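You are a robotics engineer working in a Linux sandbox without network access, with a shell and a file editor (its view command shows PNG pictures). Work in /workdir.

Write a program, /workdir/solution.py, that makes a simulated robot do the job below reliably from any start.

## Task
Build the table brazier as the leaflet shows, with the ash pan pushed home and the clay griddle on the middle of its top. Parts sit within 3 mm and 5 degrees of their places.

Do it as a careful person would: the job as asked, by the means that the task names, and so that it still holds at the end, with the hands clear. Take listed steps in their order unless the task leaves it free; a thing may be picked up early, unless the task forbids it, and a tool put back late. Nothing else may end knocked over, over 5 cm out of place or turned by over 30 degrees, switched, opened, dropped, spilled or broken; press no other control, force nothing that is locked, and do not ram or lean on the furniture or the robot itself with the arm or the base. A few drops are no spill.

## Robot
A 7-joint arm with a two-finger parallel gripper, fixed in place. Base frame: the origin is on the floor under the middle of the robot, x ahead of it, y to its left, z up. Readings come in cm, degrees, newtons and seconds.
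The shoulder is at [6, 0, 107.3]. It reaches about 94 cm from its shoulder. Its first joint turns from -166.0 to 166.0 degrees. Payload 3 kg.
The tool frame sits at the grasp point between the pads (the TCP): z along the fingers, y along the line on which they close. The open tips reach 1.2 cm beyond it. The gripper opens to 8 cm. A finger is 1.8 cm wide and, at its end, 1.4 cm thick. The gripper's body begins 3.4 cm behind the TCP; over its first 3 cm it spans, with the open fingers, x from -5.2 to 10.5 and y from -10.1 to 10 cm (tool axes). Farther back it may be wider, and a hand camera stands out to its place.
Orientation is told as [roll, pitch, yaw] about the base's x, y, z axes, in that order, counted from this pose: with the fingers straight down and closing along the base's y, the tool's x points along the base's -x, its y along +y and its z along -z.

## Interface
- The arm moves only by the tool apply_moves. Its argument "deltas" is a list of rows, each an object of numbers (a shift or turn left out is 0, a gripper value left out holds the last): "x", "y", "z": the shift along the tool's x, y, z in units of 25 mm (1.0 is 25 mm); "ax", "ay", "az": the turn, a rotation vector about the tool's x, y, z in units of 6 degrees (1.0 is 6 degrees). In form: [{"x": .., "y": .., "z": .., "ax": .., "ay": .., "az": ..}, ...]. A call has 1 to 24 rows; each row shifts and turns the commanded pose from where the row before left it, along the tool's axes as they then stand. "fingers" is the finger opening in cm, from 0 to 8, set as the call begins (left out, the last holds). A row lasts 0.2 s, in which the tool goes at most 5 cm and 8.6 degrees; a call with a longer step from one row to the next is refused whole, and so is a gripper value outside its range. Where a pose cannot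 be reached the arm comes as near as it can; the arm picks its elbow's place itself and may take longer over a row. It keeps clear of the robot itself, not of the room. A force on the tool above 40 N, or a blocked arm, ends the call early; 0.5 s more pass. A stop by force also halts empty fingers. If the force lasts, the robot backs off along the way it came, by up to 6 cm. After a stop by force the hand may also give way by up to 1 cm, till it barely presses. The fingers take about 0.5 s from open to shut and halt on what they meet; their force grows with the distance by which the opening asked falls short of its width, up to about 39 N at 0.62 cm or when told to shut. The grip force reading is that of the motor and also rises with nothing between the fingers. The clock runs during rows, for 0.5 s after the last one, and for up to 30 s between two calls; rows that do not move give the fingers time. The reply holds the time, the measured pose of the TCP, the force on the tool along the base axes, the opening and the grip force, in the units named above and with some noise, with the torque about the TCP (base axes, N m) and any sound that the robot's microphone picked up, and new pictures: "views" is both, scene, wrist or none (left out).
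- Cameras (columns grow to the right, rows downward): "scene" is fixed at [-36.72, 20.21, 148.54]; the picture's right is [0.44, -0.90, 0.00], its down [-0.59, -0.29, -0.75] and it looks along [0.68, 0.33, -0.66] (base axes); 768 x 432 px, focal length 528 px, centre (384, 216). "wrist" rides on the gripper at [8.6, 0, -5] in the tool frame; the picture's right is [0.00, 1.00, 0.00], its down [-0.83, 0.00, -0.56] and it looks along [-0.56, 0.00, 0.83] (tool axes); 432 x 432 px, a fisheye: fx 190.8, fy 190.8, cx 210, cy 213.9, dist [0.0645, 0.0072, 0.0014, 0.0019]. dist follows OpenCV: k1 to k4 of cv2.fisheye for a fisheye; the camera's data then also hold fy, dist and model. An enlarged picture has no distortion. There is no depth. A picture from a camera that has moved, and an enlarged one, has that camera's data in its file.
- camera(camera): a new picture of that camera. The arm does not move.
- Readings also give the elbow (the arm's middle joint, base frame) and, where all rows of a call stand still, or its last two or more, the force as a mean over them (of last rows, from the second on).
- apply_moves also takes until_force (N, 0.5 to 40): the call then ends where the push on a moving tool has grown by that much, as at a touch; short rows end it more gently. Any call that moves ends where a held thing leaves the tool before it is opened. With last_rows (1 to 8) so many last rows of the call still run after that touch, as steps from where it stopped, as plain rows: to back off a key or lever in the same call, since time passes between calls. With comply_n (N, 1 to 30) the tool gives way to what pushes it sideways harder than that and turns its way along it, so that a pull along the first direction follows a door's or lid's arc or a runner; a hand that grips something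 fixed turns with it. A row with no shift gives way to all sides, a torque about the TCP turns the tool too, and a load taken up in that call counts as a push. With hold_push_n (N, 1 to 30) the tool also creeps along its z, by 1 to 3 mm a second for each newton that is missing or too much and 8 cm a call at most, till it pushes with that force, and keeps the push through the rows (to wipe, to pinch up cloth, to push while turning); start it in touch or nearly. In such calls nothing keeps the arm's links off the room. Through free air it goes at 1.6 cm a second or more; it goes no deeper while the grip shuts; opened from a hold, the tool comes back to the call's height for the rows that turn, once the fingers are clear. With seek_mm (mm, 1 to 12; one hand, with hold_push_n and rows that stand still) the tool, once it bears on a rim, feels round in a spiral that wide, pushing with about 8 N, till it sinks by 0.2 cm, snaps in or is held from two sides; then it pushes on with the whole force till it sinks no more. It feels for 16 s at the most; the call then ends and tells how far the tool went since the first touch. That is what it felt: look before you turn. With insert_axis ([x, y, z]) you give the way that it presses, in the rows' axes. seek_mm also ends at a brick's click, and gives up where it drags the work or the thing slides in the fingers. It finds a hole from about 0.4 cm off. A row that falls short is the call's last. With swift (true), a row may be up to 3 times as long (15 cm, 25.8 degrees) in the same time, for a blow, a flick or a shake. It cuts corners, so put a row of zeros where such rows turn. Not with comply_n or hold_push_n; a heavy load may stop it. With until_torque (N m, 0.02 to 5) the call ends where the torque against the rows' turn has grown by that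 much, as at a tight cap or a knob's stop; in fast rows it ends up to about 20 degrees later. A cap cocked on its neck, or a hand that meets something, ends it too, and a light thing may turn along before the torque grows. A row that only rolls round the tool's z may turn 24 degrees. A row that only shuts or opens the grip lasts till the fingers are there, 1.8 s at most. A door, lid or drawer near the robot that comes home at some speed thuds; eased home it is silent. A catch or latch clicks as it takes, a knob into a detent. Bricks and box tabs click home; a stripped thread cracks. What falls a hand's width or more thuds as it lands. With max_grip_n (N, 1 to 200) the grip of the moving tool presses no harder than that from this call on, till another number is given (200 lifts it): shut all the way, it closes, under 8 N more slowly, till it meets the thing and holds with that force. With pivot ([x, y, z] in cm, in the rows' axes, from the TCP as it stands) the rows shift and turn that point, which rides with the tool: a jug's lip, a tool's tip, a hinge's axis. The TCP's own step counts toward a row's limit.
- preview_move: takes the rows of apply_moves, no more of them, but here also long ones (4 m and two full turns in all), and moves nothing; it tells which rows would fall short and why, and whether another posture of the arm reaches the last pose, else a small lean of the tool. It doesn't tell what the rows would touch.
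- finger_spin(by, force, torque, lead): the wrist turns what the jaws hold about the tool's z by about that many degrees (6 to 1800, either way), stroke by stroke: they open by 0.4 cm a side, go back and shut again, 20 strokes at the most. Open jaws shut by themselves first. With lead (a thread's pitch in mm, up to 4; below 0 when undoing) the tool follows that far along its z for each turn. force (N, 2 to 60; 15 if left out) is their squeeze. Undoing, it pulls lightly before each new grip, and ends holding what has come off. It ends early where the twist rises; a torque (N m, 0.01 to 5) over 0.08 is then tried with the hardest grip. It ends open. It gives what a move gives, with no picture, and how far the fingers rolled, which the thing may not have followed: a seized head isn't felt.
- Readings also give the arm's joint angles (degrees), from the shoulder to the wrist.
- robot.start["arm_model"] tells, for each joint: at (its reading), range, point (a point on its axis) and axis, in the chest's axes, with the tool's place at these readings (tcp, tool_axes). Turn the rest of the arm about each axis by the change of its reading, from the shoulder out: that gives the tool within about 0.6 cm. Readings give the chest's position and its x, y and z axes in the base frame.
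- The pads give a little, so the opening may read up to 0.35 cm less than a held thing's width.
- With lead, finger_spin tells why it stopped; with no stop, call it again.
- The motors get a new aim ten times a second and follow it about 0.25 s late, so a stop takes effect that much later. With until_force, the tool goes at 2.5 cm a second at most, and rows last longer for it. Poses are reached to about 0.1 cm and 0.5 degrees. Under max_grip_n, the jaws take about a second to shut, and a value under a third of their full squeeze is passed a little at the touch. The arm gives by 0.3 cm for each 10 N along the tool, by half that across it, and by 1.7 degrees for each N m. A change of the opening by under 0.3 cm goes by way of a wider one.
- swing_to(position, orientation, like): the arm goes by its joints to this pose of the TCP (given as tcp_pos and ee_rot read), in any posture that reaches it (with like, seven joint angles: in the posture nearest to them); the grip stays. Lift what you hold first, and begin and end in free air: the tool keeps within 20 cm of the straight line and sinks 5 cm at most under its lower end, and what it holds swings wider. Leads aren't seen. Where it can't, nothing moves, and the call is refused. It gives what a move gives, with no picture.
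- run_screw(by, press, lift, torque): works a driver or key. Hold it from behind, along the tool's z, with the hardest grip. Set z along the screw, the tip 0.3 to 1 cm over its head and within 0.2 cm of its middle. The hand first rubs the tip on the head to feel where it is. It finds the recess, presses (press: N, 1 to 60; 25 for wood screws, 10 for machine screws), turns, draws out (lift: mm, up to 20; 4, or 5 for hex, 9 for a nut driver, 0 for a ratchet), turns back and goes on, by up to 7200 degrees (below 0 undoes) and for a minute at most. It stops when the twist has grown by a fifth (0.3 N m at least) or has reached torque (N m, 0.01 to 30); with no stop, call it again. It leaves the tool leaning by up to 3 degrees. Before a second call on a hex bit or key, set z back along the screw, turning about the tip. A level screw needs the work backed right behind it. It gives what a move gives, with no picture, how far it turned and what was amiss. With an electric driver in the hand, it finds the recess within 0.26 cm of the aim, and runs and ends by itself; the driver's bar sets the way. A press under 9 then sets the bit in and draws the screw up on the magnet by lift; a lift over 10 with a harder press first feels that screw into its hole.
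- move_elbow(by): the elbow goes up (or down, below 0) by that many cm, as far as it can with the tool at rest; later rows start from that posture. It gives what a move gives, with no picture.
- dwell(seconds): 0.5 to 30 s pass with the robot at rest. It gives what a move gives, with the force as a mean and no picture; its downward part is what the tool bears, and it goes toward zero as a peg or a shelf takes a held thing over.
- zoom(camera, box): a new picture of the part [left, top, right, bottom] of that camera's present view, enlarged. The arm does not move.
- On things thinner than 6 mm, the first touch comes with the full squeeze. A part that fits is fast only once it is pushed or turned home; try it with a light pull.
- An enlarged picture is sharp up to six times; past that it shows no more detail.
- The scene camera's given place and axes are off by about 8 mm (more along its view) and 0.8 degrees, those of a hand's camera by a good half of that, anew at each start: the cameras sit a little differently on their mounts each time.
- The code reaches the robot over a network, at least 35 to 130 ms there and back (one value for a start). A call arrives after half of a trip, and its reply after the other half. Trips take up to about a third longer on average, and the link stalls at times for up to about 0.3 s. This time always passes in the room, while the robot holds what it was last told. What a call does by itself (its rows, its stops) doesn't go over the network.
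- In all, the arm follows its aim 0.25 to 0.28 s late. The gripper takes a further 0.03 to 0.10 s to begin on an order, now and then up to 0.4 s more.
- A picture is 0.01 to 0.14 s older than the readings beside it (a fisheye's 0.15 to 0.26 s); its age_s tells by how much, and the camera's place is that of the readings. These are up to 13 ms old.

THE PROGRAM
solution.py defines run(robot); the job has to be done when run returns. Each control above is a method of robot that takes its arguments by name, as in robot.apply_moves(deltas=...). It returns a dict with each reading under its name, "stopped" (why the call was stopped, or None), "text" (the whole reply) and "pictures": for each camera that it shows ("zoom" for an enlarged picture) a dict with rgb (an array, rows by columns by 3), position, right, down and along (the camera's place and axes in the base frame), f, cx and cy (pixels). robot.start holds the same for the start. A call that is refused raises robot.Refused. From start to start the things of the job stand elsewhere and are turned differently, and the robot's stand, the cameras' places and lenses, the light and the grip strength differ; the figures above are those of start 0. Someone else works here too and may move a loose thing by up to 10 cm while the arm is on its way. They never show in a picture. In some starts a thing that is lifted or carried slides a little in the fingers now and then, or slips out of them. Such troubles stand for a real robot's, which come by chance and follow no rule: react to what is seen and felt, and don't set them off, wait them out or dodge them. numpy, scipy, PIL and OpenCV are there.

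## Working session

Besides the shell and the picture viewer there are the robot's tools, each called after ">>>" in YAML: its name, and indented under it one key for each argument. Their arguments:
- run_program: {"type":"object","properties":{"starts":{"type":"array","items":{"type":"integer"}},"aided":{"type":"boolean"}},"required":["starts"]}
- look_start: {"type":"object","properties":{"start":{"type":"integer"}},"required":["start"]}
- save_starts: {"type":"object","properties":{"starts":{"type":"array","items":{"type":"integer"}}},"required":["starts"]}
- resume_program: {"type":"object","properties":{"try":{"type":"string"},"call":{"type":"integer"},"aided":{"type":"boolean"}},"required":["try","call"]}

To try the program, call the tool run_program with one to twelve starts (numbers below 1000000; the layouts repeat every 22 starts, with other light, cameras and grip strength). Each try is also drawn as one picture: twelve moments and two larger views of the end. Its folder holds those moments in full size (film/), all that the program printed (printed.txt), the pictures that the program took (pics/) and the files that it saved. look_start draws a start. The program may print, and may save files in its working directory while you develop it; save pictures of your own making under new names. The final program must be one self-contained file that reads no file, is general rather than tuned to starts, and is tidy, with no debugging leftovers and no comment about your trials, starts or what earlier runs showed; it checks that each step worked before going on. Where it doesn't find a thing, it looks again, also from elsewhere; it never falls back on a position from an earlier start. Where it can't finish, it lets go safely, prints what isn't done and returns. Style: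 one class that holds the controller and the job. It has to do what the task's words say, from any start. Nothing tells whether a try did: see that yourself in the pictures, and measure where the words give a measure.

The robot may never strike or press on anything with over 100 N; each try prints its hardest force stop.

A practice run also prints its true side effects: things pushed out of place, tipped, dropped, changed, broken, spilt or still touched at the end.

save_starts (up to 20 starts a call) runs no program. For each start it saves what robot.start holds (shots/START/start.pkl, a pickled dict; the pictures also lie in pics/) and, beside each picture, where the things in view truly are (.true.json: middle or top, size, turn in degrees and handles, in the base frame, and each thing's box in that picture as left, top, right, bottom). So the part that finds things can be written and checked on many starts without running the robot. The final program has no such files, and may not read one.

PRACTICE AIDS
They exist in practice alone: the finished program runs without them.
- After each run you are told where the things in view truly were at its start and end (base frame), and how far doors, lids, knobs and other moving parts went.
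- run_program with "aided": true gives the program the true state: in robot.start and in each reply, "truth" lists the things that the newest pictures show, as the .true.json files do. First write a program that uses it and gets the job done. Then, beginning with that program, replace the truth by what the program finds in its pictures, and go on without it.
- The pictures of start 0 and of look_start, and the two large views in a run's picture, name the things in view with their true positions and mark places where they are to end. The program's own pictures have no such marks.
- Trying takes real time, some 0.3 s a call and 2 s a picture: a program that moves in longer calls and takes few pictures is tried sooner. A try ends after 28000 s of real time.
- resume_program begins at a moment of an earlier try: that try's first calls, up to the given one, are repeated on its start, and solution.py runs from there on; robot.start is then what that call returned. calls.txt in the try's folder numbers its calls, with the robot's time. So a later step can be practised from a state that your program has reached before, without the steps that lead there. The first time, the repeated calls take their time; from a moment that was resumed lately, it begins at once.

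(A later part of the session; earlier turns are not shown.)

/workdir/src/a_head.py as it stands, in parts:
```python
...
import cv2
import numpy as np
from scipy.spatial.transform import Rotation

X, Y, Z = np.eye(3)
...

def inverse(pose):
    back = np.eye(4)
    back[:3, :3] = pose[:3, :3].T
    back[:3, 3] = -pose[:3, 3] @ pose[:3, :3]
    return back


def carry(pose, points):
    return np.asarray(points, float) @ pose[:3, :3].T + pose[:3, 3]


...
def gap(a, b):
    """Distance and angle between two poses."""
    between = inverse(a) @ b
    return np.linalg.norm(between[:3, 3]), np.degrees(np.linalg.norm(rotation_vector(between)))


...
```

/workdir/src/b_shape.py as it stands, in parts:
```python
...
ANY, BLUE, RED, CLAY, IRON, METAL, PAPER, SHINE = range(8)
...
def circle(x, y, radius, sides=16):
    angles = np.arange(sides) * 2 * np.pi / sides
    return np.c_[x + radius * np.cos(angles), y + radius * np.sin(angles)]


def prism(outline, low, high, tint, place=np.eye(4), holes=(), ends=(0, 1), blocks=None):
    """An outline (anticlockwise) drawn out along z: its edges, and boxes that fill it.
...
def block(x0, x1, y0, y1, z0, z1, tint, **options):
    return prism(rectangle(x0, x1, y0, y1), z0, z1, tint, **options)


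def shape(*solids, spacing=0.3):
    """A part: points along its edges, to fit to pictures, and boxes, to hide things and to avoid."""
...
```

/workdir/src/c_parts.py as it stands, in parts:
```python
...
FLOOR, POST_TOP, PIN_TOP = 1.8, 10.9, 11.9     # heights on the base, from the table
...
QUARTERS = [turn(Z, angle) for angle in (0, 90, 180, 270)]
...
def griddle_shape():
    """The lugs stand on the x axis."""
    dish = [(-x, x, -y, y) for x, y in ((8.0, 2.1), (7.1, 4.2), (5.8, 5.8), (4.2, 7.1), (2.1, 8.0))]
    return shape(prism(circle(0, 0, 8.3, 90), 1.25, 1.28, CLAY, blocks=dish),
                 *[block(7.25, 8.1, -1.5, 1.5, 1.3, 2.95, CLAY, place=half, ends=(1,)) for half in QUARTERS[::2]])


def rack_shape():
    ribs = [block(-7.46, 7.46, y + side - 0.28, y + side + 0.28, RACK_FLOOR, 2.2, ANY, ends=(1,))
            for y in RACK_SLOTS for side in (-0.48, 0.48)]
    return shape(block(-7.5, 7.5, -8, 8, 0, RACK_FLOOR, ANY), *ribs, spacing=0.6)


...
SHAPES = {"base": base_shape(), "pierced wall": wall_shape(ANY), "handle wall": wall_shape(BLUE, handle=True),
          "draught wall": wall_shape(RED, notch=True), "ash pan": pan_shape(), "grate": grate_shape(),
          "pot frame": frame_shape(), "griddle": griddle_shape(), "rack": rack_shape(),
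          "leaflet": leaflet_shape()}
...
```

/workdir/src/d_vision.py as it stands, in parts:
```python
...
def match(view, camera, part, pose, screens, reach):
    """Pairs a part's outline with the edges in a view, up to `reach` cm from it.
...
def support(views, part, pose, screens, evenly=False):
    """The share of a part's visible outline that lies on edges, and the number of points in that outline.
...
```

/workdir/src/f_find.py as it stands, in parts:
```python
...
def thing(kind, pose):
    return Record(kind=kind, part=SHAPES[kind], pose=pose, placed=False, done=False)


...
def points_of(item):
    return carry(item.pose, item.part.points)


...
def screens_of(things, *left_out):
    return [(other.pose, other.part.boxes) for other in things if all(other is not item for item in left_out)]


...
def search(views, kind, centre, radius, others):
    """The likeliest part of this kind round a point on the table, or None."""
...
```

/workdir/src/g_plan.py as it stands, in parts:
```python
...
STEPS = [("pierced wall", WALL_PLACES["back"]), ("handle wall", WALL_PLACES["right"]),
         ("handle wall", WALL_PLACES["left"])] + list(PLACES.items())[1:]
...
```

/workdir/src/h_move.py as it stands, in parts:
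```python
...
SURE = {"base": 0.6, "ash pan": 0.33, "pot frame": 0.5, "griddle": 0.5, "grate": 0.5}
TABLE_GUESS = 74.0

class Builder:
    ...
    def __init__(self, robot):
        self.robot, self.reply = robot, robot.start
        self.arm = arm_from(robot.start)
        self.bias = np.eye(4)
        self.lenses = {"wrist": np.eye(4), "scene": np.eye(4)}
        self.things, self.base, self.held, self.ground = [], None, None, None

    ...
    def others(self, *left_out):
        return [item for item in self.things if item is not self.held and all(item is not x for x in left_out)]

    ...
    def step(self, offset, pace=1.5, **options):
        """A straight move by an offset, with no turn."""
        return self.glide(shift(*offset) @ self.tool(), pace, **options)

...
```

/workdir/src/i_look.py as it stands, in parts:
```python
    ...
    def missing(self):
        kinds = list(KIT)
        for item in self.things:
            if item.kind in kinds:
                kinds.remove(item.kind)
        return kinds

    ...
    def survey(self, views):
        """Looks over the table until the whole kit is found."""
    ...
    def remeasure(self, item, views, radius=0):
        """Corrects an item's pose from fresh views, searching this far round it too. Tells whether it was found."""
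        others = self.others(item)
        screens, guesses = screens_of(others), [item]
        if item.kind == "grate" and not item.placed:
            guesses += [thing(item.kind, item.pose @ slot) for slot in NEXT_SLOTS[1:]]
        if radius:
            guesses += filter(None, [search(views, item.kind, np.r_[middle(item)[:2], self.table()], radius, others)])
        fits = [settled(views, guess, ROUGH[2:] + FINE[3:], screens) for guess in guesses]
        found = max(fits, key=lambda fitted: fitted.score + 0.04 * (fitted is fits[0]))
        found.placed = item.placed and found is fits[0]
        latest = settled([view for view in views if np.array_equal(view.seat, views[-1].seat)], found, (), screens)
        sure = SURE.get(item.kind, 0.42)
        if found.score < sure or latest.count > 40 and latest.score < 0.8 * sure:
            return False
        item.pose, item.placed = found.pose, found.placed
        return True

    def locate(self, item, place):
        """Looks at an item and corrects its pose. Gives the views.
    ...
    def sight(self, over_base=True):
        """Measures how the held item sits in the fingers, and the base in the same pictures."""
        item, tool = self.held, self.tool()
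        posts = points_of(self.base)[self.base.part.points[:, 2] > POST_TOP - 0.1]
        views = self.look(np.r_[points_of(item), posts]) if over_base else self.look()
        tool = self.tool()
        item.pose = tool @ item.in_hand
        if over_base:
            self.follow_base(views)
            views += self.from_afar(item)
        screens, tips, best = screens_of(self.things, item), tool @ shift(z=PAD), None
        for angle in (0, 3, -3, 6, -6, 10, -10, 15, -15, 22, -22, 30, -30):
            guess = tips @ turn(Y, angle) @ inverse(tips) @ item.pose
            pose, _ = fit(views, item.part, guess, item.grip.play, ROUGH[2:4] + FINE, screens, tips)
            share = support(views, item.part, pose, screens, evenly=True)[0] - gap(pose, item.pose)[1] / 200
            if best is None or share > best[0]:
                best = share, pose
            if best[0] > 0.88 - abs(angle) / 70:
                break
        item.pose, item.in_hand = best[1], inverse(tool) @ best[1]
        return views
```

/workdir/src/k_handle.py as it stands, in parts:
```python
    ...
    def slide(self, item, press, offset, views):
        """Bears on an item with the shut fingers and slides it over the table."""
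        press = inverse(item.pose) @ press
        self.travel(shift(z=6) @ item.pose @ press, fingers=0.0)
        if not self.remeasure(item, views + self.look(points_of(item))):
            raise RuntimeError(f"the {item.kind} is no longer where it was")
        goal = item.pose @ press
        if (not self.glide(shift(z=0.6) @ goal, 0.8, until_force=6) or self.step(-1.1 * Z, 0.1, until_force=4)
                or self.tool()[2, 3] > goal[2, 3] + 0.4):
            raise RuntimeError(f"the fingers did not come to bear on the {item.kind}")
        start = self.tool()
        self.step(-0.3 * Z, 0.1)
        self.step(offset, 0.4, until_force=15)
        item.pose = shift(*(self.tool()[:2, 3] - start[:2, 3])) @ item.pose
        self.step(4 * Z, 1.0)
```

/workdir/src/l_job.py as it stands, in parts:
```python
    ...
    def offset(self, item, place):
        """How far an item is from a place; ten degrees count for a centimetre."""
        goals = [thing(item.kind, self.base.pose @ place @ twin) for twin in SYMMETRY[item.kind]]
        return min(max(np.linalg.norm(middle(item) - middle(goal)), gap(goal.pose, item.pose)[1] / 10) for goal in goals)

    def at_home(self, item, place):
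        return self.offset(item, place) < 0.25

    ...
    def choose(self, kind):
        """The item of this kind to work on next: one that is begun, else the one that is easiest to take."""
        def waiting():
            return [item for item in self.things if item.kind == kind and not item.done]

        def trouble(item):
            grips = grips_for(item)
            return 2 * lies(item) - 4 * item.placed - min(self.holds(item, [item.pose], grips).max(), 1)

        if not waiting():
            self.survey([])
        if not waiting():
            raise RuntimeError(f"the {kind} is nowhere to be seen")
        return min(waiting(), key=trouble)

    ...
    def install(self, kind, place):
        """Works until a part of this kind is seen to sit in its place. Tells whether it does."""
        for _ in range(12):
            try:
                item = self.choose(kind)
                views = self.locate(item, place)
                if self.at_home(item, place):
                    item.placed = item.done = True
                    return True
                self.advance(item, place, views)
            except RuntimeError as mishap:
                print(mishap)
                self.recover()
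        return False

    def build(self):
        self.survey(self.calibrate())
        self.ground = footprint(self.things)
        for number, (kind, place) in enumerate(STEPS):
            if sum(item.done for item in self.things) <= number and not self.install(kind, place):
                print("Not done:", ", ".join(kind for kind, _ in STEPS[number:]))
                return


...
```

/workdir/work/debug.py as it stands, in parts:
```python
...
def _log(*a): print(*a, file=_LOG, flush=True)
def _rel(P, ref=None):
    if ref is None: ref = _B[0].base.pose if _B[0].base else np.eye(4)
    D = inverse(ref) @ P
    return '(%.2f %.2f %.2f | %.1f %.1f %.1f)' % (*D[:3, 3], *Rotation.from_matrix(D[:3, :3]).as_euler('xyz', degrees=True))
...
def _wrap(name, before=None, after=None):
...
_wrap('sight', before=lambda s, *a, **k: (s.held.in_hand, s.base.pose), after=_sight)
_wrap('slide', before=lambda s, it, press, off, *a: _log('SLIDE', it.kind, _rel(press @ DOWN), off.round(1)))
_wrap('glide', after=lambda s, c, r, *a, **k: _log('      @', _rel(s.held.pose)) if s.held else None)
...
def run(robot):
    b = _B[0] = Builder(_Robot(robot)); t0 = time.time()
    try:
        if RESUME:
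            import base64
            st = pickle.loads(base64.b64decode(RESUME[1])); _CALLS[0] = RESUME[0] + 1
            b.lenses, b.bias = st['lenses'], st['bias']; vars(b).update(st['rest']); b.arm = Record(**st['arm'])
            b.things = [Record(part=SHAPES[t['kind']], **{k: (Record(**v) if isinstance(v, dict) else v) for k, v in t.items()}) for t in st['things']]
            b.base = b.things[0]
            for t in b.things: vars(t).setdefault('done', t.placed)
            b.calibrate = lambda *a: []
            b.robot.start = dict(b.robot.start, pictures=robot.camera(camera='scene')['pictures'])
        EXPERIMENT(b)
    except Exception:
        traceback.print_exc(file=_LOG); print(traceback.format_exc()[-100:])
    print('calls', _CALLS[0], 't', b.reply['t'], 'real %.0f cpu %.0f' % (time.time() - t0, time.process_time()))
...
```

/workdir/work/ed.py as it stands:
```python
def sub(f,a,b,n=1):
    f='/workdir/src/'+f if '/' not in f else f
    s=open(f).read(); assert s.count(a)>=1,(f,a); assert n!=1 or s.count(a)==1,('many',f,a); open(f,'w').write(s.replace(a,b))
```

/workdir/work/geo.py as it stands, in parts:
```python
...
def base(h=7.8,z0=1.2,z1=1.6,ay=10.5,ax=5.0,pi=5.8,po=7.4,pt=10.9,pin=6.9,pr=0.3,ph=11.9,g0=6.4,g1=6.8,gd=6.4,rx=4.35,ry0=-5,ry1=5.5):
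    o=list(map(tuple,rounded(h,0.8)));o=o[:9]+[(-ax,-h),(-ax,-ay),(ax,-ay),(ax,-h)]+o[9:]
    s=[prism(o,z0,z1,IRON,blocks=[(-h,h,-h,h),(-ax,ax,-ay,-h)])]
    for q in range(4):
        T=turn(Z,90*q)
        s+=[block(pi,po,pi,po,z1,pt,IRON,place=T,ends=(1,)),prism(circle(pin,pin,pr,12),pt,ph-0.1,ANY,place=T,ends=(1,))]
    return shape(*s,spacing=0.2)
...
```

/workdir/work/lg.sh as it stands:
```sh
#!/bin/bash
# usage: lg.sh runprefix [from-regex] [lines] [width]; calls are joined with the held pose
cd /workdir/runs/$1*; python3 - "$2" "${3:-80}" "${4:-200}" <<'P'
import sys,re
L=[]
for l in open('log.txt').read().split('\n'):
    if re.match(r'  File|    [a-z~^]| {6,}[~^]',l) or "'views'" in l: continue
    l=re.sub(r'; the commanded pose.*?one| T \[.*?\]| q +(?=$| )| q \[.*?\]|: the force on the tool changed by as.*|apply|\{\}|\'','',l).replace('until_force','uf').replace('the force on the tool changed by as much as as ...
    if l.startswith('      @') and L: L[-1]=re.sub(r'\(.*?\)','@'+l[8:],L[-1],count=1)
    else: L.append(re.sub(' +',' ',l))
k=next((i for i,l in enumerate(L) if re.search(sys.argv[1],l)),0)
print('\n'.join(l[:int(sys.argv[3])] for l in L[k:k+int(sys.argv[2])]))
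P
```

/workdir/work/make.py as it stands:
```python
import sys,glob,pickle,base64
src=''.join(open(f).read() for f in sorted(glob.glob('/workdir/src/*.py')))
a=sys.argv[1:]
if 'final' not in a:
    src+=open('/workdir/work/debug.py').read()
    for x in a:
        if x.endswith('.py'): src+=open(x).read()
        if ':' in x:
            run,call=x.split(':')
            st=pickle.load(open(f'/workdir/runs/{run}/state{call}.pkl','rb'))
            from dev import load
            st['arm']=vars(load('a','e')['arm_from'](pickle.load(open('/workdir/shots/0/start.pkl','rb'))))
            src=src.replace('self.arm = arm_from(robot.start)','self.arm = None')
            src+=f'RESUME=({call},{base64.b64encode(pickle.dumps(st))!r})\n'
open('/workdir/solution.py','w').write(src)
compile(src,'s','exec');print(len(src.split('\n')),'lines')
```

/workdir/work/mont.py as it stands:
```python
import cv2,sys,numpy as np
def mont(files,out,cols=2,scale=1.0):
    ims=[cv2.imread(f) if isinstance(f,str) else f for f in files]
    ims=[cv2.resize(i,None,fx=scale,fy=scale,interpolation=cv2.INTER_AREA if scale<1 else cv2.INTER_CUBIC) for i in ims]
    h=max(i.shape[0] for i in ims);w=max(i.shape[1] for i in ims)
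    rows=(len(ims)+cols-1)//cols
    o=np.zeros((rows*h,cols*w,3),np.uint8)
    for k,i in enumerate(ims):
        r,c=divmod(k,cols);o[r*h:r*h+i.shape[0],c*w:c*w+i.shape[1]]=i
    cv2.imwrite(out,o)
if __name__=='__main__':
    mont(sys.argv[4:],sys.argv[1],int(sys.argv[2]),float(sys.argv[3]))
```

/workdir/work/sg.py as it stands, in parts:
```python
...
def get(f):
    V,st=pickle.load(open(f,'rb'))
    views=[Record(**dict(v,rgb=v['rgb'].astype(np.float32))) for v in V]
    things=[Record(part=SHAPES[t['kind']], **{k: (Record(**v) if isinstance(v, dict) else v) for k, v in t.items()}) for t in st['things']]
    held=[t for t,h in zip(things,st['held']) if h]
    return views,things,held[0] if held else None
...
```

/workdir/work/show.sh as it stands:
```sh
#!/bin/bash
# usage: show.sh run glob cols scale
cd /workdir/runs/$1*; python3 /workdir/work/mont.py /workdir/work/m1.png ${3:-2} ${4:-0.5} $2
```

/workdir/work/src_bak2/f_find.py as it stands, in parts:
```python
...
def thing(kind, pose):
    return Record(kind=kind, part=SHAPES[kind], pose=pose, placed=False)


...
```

View /workdir/work/m1.png

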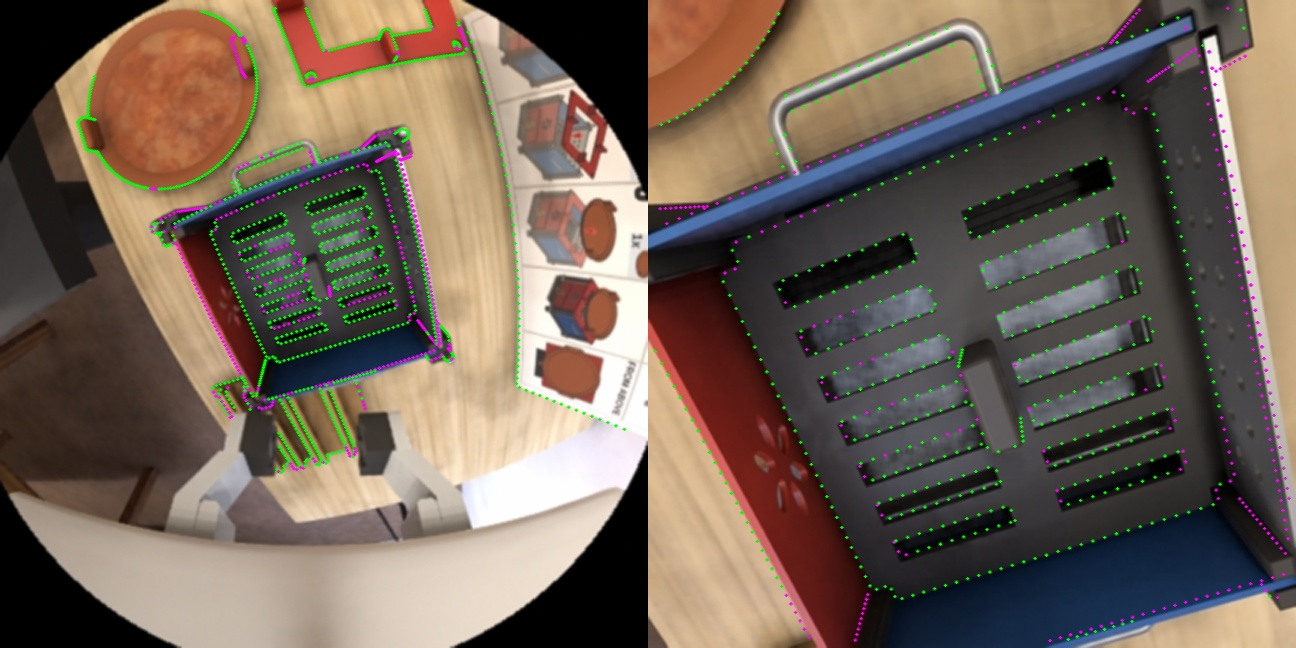

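```bash
cd /workdir/work; cat >> ed.py <<'E'
def cut(f,a,b,new):
    f='/workdir/src/'+f; s=open(f).read(); i=s.index(a); j=s.index(b,i+1) if b else len(s); open(f,'w').write(s[:i]+new+s[j:])
E
python3 - <<'E'
from ed import *
s=open('/workdir/src/b_shape.py').read().rstrip('\n')+'''


def joined(part, other, place):
    """The shape of a part with another one set square on it."""
    moved = Record(points=carry(place, other.points), boxes=np.sort(carry(place, other.boxes), 1), tints=other.tints,
                   owners=other.owners + part.owners.max() + 1, box_owners=other.box_owners + part.owners.max() + 1,
                   **{name: getattr(other, name) @ place[:3, :3].T for name in ("tangents", "first", "second")})
    return Record(**{name: np.concatenate([values, getattr(moved, name)]) for name, values in vars(part).items()})


'''
open('/workdir/src/b_shape.py','w').write(s)
sub('f_find.py',', placed=False, done=False)',', placed=False)')
sub('h_move.py','self.things, self.base, self.held, self.ground = [], None, None, None','self.things, self.done, self.base, self.held, self.ground = [], [], None, None, None')
sub('i_look.py','''        for item in self.things:
            if item.kind in kinds:
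                kinds.remove(item.kind)
''','''        for kind in self.done + [item.kind for item in self.things]:
            if kind in kinds:
                kinds.remove(kind)
''')
sub('i_look.py','sure = SURE.get(item.kind, 0.42)\n        if found','sure = min(SURE.get(item.kind, 0.42), 0.35 if found.placed else 1)\n        if found')
sub('l_job.py','item.kind == kind and not item.done]','item.kind == kind]')
sub('l_job.py','return self.offset(item, place) < 0.25','return self.offset(item, place) < TOLERANCES.get(item.kind, 0.3)')
sub('h_move.py','TABLE_GUESS =','TOLERANCES = {"ash pan": 0.22, "griddle": 0.2, "grate": 0.8}      # the grate is dark, and its walls keep it in place\nTABLE_GUESS =')
sub('l_job.py','''                    item.placed = item.done = True
''','''                    self.base.part, self.things = joined(self.base.part, item.part, place), self.others(item)
                    self.done.append(kind)
''')
sub('l_job.py','''        for number, (kind, place) in enumerate(STEPS):
            if sum(item.done for item in self.things) <= number and not self.install(kind, place):
                print("Not done:", ", ".join(kind for kind, _ in STEPS[number:]))
                return
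''','''        while len(self.done) < len(STEPS) and self.install(*STEPS[len(self.done)]):
            pass
        if len(self.done) < len(STEPS):
            print("Not done:", ", ".join(kind for kind, _ in STEPS[len(self.done):]))
''')
sub('l_job.py','''            self.survey([])
        if not waiting():
            raise RuntimeError(f"the {kind} is nowhere to be seen")
        return min(waiting(), key=trouble)''','''            self.survey([])
        return min(waiting(), key=trouble, default=None)''')
sub('l_job.py','''                views = self.locate(item, place)
''','''                if item is None:
                    print(f"the {kind} is nowhere to be seen")
                    break
                views = self.locate(item, place)
''')
sub('k_handle.py','self.step(-0.3 * Z, 0.1)','self.step(-0.55 * Z, 0.1)')
sub('i_look.py','''posts = points_of(self.base)[self.base.part.points[:, 2] > POST_TOP - 0.1]''','''posts = points_of(self.base)[self.base.part.points[:, 2] > POST_TOP - 0.2]''')
sub('/workdir/work/debug.py',"            for t in b.things: vars(t).setdefault('done', t.placed)\n","""            if 'done' not in st['rest']:
                n = sum(t.placed for t in b.things); b.things = [t for t in b.things if not t.placed]; b.done = [k for k, _ in STEPS[:n]]
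            for k, p in STEPS[:len(b.done)]: b.base.part = joined(b.base.part, SHAPES[k], p)
""")
sub('/workdir/work/debug.py',"_wrap('slide',","_wrap('follow_base', before=lambda s, *a: s.base.pose, after=lambda s, c, r, v: _log('   BASE', _rel(s.base.pose, c), '%.2f/%d' % support(v, s.base.part, s.base.pose, screens_of(s.things, s.base))))\n_wrap('slide',")
E
python3 make.py 025_start9:226
```

```text
1624 lines
```

>>> resume_program:
  try: "025_start9"
  call: 226
  aided: true

```text
start 9: the program ran to its end; ended at 529 s after 84 calls; force stops 0; side effects: none; picture: runs/027_start9/film.png
truly, at the start (base frame, cm): pierced wall middle [41.3, 39.5, 79.3], turned 1.0 degrees; handle wall middle [40.9, 59.4, 75.5], turned 157.0 degrees; handle wall middle [41.3, 47.4, 79.3], turned 1.0 degrees; draught wall middle [41.4, 36.2, 79.3], turned 1.0 degrees; ash pan middle [58.5, 45.9, 75.7], turned 10.0 degrees; fire grate middle [59.1, 63.5, 75.5], turned 9.0 degrees; pot frame middle [1.0, 62.5, 75.0], turned 0.0 degrees; clay griddle middle [4.8, 43.1, 75.5], turned 87.0 degrees; wall rack middle [41.3, 42.3, 75.1], turned 1.0 degrees
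truly, at the end (base frame, cm): pierced wall middle [23.6, 57.2, 80.3], turned 0.0 degrees; handle wall middle [16.7, 50.6, 80.3], turned 90.0 degrees; handle wall middle [30.3, 50.6, 80.3], turned -90.0 degrees; draught wall middle [23.4, 44.0, 80.3], turned 0.0 degrees; ash pan middle [23.5, 48.5, 77.5], turned 0.0 degrees; fire grate middle [23.4, 50.5, 81.1], turned 0.0 degrees; pot frame middle [1.0, 62.5, 75.0], turned 0.0 degrees; clay griddle middle [4.8, 43.1, 75.5], turned 87.0 degrees; brazier base middle [23.5, 49.2, 79.9], turned 0.0 degrees; wall rack middle [41.3, 42.3, 75.1], turned 1.0 degrees; brazier leaflet middle [26.5, 80.4, 87.3], turned 0.0 degrees
the grate is not where it was
the grate is nowhere to be seen
Not done: grate, pot frame, griddle
calls 310 t 529.2 real 137 cpu 26
```

```bash
cd /workdir; grep -n -E 'INSTALL|TAKE|SLIDE|SIGHT|RAISE|REMEAS|BASE' runs/027*/log.txt | sed 's/base ([^)]*)//' | cut -c1-190 | head -24; work/lg.sh 027 'SLIDE' 9 130 | tail -4;  work/show.sh 027 "$(cd runs/027*; ls d*re_grate.jpg | tail -4 | head -2)" 1 0.7
```

```text
1:INSTALL grate call 227 cpu 0
4:REMEASURE grate True (35.54 12.98 -0.00 | -0.0 0.0 8.3) change (-0.04 0.17 -0.00 | 0.0 0.0 0.0) err [-0.   0.2  0. ] tilt 0/0 d001_re_grate
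5:SLIDE grate (35.99 12.98 4.38 | -0.0 -20.0 0.0) [-2.8 -2.8  0. ]
8:REMEASURE grate True (35.55 12.98 -0.01 | -0.0 0.0 8.3) change (0.00 -0.01 -0.01 | 0.0 0.0 -0.0) err [-0.   0.2  0. ] tilt 0/0 d002_re_grate
16:REMEASURE grate True (33.77 11.35 -0.01 | -0.0 0.0 8.2) change (1.09 0.81 0.00 | 0.0 -0.0 -0.1) err [-0.   0.1  0. ] tilt 0/0 d003_re_grate
17:TAKE grate (-0.03 0.00 2.72 | 0.0 -5.0 0.0)
20:REMEASURE grate True (33.78 11.31 -0.01 | -0.0 0.0 8.2) change (0.01 -0.04 -0.00 | 0.0 -0.0 -0.0) err [0.  0.1 0. ] tilt 0/0 d004_re_grate
27:SIGHT grate  item (33.78 11.31 2.93 | -0.2 -0.0 8.3) from grip (-0.05 0.01 0.10 | -0.0 0.0 0.1) ['0.76/402'] err [ 0.   0.1 -0.1] tilt 0/0 d005_sight_grate
30:   BASE (-0.06 -0.00 0.01 | 0.0 0.0 0.0) 0.75/568
31:SIGHT grate  item (-0.02 0.13 12.08 | 0.2 0.3 0.1) from grip (-0.07 -0.02 0.11 | -0.2 0.1 0.1) ['0.70/402', '0.69/401', '0.66/221'] err [0. 0. 0.] tilt 0/0 d006_sight_grate
41:   BASE (-0.15 -0.01 0.02 | 0.0 0.0 -0.0) 0.46/612
42:SIGHT grate  item (0.06 -0.02 11.27 | 0.1 0.3 -0.4) from grip (-0.06 0.00 0.10 | -0.0 0.1 0.2) ['0.69/402', '0.70/402'] err [-0.1  0.1  0. ] tilt 0/0 d007_sight_grate
73:   BASE (0.02 0.10 0.02 | -0.0 -0.0 0.1) 0.07/752
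74:REMEASURE grate False (-0.00 -0.00 5.60 | 0.0 0.0 -0.0) change (0.00 0.00 0.00 | 0.0 0.0 -0.0) err [-0.1  0.2  0.1] tilt 0/0 d008_re_grate
77:   BASE (0.05 0.03 0.00 | -0.0 0.0 -0.1) 0.09/1716
78:REMEASURE grate False (-0.00 -0.00 5.60 | 0.0 0.0 0.0) change (0.00 0.00 0.00 | 0.0 0.0 0.0) err [-0.1  0.2  0.1] tilt 0/0 d009_re_grate
81:   BASE (-0.01 0.01 -0.00 | 0.0 -0.0 0.0) 0.06/1440
82:REMEASURE grate False (-0.00 -0.00 5.60 | -0.0 0.0 0.0) change (0.00 0.00 0.00 | -0.0 0.0 0.0) err [-0.1  0.3  0.1] tilt 0/0 d010_re_grate
85:   BASE (-0.00 0.00 -0.00 | -0.0 0.0 -0.0) 0.04/1436
86:REMEASURE grate False (-0.00 -0.00 5.60 | -0.0 0.0 -0.0) change (0.00 0.00 0.00 | -0.0 0.0 -0.0) err [-0.1  0.3  0.1] tilt 0/0 d011_re_grate
87:RAISE in locate the grate is not where it was
 #236 t411.6 6 (36.08 12.95 4.46 | 0.2 -20.4 -0.1) F [-0.1, -1.4, 7.6] w 0.0 17.2
 #237 t414.1 10 {uf: 15} (33.32 10.31 4.43 | 0.5 -20.5 -0.2) F [1.7, 1.1, 6.6] w 0.0 17.1 
 #238 t415.7 5 (33.31 10.21 7.91 | 0.1 -20.3 -0.1) F [0.1, -0.1, 0.2] w 0.0 17.9
 #239 t417.8 7 (32.05 10.92 14.53 | 0.1 -4.9 -39.6) F [-0.2, -0.1, 0.6] w 0.0 17.6 
```

View /workdir/work/m1.png

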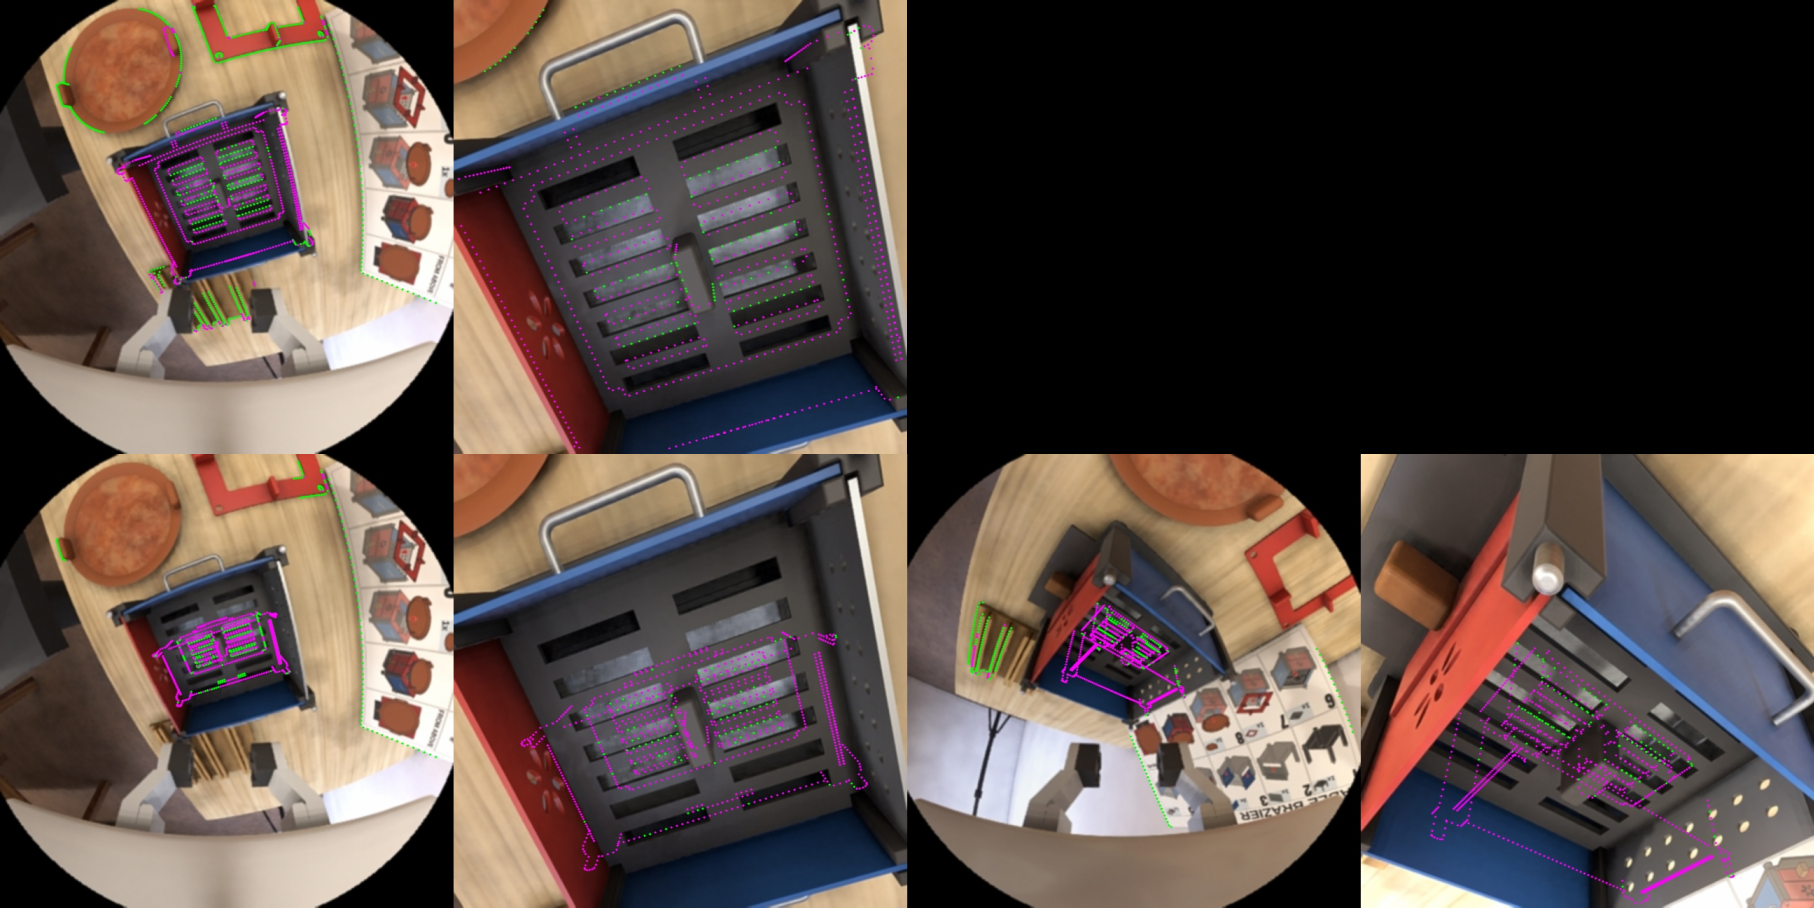

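```bash
cd /workdir/work; python3 - <<'E'
from ed import *
cut('a_head.py','def inverse(','def carry(','')
sub('a_head.py','import numpy as np\n','import numpy as np\nfrom numpy.linalg import inv as inverse\n')
sub('/workdir/work/debug.py',"            b.base = b.things[0]\n","""            b.base = b.things[0]
            for t in b.things: t.pose[:3, :3] = Rotation.from_matrix(t.pose[:3, :3]).as_matrix()
""")
E
python3 make.py 025_start9:226
```

```text
1619 lines
```

>>> resume_program:
  try: "025_start9"
  call: 226
  aided: true

```text
start 9: the program ran to its end; ended at 540 s after 84 calls; force stops 0; side effects: none; picture: runs/028_start9/film.png
truly, at the start (base frame, cm): pierced wall middle [41.3, 39.5, 79.3], turned 1.0 degrees; handle wall middle [40.9, 59.4, 75.5], turned 157.0 degrees; handle wall middle [41.3, 47.4, 79.3], turned 1.0 degrees; draught wall middle [41.4, 36.2, 79.3], turned 1.0 degrees; ash pan middle [58.5, 45.9, 75.7], turned 10.0 degrees; fire grate middle [59.1, 63.5, 75.5], turned 9.0 degrees; pot frame middle [1.0, 62.5, 75.0], turned 0.0 degrees; clay griddle middle [4.8, 43.1, 75.5], turned 87.0 degrees; wall rack middle [41.3, 42.3, 75.1], turned 1.0 degrees
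truly, at the end (base frame, cm): handle wall middle [16.7, 50.6, 80.3], turned 90.0 degrees; handle wall middle [30.3, 50.6, 80.3], turned -90.0 degrees; draught wall middle [23.4, 44.0, 80.3], turned 0.0 degrees; ash pan middle [23.5, 48.5, 77.5], turned 0.0 degrees; fire grate middle [23.5, 50.6, 81.1], turned 0.0 degrees; pot frame middle [23.5, 50.6, 85.9], turned 0.0 degrees; clay griddle middle [23.5, 50.6, 88.5], turned -179.0 degrees; brazier base middle [23.5, 49.2, 79.9], turned 0.0 degrees; wall rack middle [41.3, 42.3, 75.1], turned 1.0 degrees; brazier leaflet middle [26.5, 80.4, 87.3], turned 0.0 degrees
calls 310 t 539.5 real 133 cpu 19
```

```bash
cd /workdir; grep -n -E 'INSTALL|TAKE|SLIDE|SIGHT|RAISE|REMEAS|BASE' runs/028*/log.txt | sed 's/base ([^)]*)//; s/ d0[0-9]*_.*//' | cut -c1-170 | tail -22; cd work; python3 make.py
```

```text
30:   BASE (-0.04 -0.01 -0.01 | 0.0 0.0 -0.0) 0.70/730
31:SIGHT grate  item (-0.04 0.00 12.04 | 0.3 0.2 0.0) from grip (-0.09 -0.03 0.10 | -0.2 -0.2 0.1) ['0.72/391', '0.74/390', '0.77/252'] err [ 0.   0.  -0.1] tilt 0/0
46:   BASE (0.04 0.05 -0.01 | 0.0 -0.0 0.1) 0.80/840
47:REMEASURE grate True (0.01 -0.00 5.58 | 0.0 -0.1 -0.0) change (0.01 -0.00 -0.02 | 0.0 -0.1 -0.0) err [-0.   0.1 -0. ] tilt 0/0
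48:INSTALL pot frame call 263 cpu 11
51:REMEASURE pot frame True (-22.48 11.95 0.01 | 0.0 0.0 89.7) change (0.01 0.14 -0.00 | 0.0 -0.0 -0.0) err [-0.   0.1  0. ] tilt 0/0
52:TAKE pot frame (0.00 6.50 1.65 | 0.0 -0.0 0.0)
55:REMEASURE pot frame True (-22.48 11.94 0.00 | 0.0 0.0 89.7) change (-0.01 0.00 -0.01 | 0.0 -0.0 -0.0) err [-0.   0.1  0. ] tilt 0/0
62:SIGHT pot frame  item (-22.52 11.96 2.86 | 0.2 0.3 89.7) from grip (0.13 -0.01 0.18 | -0.1 -0.0 0.2) ['0.85/351'] err [-0.1  0.1 -0. ] tilt 0/0
65:   BASE (0.00 -0.09 0.00 | -0.0 0.0 0.0) 0.65/1138
66:SIGHT pot frame  item (-0.07 -0.14 13.06 | -0.1 -0.1 89.8) from grip (0.14 -0.01 0.18 | -0.1 -0.1 0.2) ['0.87/352', '0.85/359', '0.48/122'] err [ 0.  0. -0.] tilt 0/0
77:   BASE (-0.01 0.10 -0.01 | -0.0 -0.0 -0.1) 0.72/998
78:REMEASURE pot frame True (0.00 0.03 10.90 | -0.0 -0.0 90.0) change (0.03 -0.00 -0.00 | -0.0 -0.0 -0.0) err [-0.   0.1  0. ] tilt 0/0
79:INSTALL griddle call 286 cpu 15
83:REMEASURE griddle True (-18.69 -7.46 0.02 | 0.0 0.0 87.3) change (-0.06 0.01 -0.00 | 0.0 -0.0 -0.1) err [-0.   0.1  0.6] tilt 0/0
84:TAKE griddle (7.68 0.00 2.60 | 0.0 -0.0 -90.0)
88:REMEASURE griddle True (-18.72 -7.45 0.01 | 0.0 0.0 86.8) change (0.01 0.02 -0.01 | -0.0 -0.0 -0.6) err [-0.   0.1  0.6] tilt 0/0
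95:SIGHT griddle  item (-18.84 -7.45 2.99 | 0.2 -0.4 86.2) from grip (0.08 -0.05 0.06 | -0.3 0.6 0.8) ['0.68/135'] err [-0.   0.1  0.7] tilt 0/0
98:   BASE (0.01 -0.07 0.01 | -0.0 -0.0 -0.2) 0.62/667
99:SIGHT griddle  item (-0.03 0.03 14.10 | 0.0 -0.7 179.2) from grip (-0.00 -0.08 0.02 | -0.7 0.3 1.5) ['0.78/131', '0.83/140', '0.32/67'] err [-0.1  0.   0.6] tilt 1/0
108:   BASE (-0.00 0.03 0.01 | -0.0 -0.0 0.1) 0.64/901
109:REMEASURE griddle True (0.00 0.02 13.00 | 0.1 0.1 -178.3) change (-0.00 -0.02 0.00 | 0.1 0.1 1.7) err [-0.   0.1  0.6] tilt 0/0
1618 lines
```

View /workdir/runs/028_start9/film.png

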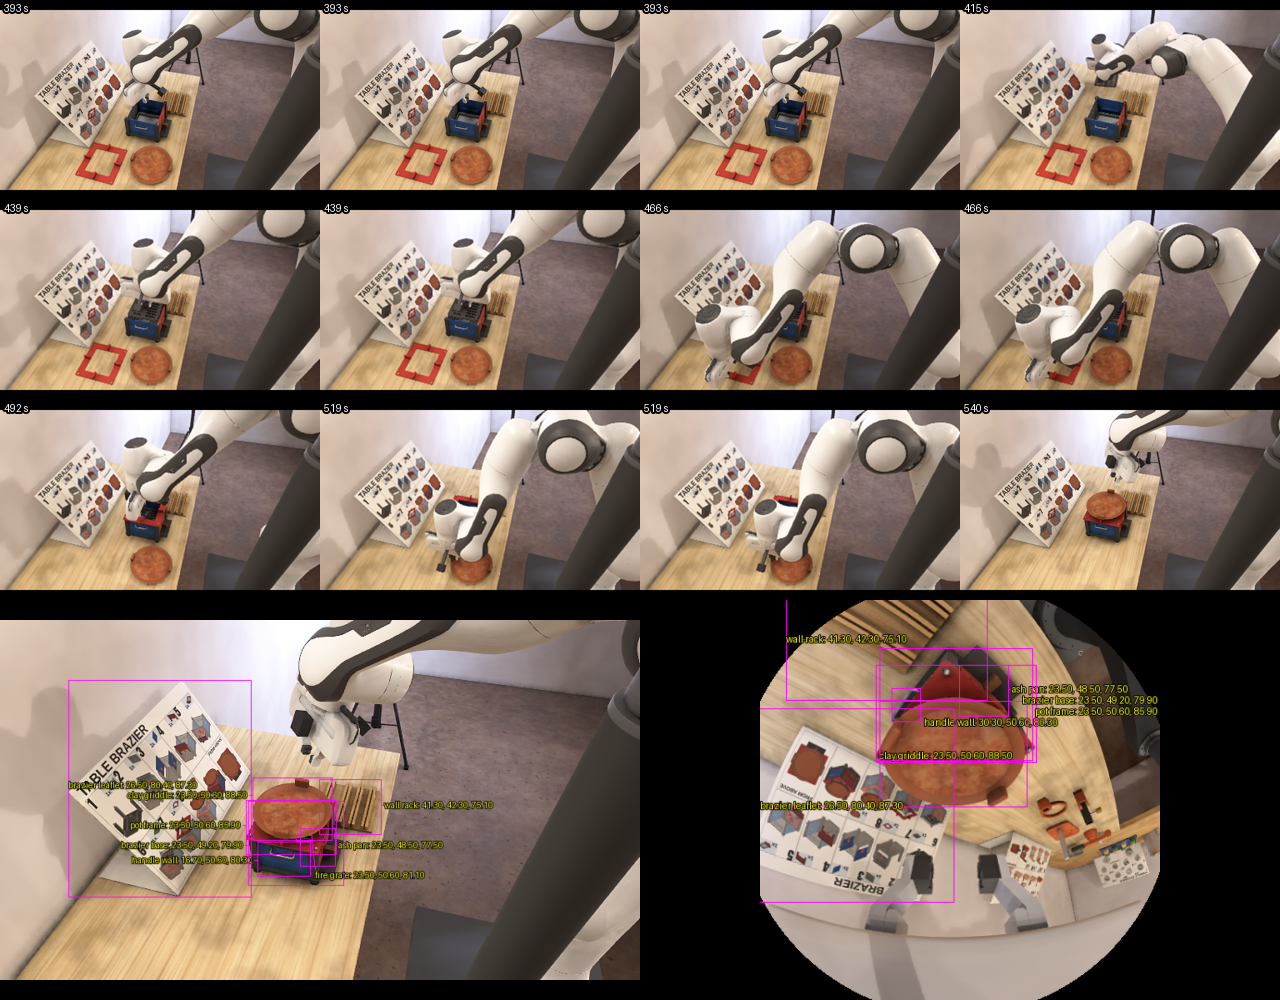

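```bash
cd /workdir/work; python3 - <<'E'
from ed import *
cut('c_parts.py','    return shape(prism(circle(0, 0, 8.3','def rack_shape','''    rim = prism(circle(0, 0, 8.3, 90), 1.25, 1.28, CLAY, blocks=dish)
    rim.boxes.append(((-5.2, -5.2, 0), (5.2, 5.2, 1.2)))
    return shape(rim, *[block(7.25, 8.1, -1.5, 1.5, 1.3, 2.95, CLAY, place=half, ends=(1,)) for half in QUARTERS[::2]])


''')
sub('l_job.py','gap(goal.pose, item.pose)[1] / 10','gap(goal.pose, item.pose)[1] / 16')
sub('l_job.py','ten degrees count','sixteen degrees count')
E
cat > sm.sh <<'E'
#!/bin/bash
# summary of runs
for p in "$@"; do for d in /workdir/runs/$p*; do echo "== $(basename $d) $(tail -1 $d/printed.txt)"; python3 - $d <<'P'
import sys,re
out=[];n=0
for l in open(sys.argv[1]+'/log.txt'):
    m=re.match(r' +#(\d+)',l)
    if m: n=int(m[1])
    if l.startswith('INSTALL'): out.append('| '+l[8:].split(' call')[0].split()[0][:5]+'@%s'%l.split('call ')[1].split()[0])
    elif l.startswith('TAKE'): out.append('T')
    elif l.startswith('SLIDE'): out.append('slide')
    elif l.startswith('SIGHT'): out.append('s')
    elif l.startswith('SPOT') and '[]' not in l: out.append('spot'+l[l.index('['):].strip())
    elif l.startswith('REMEASURE') and 'False' in l: out.append('lost')
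    elif l.startswith('RAISE'): out.append('<%d %s>'%(n,l[9:].strip()))
    elif l.startswith('   route'): out.append('route'+l.split()[1])
    elif re.match(r'\w*Error|\w*Refused',l): out.append(l.strip()[:200])
    if m and re.search('thud|above 40|blocked',l): out.append('!%d'%n)
print(' '.join(out)[:900])
P
done; done
E
chmod +x sm.sh; python3 make.py
```

```text
1619 lines
```

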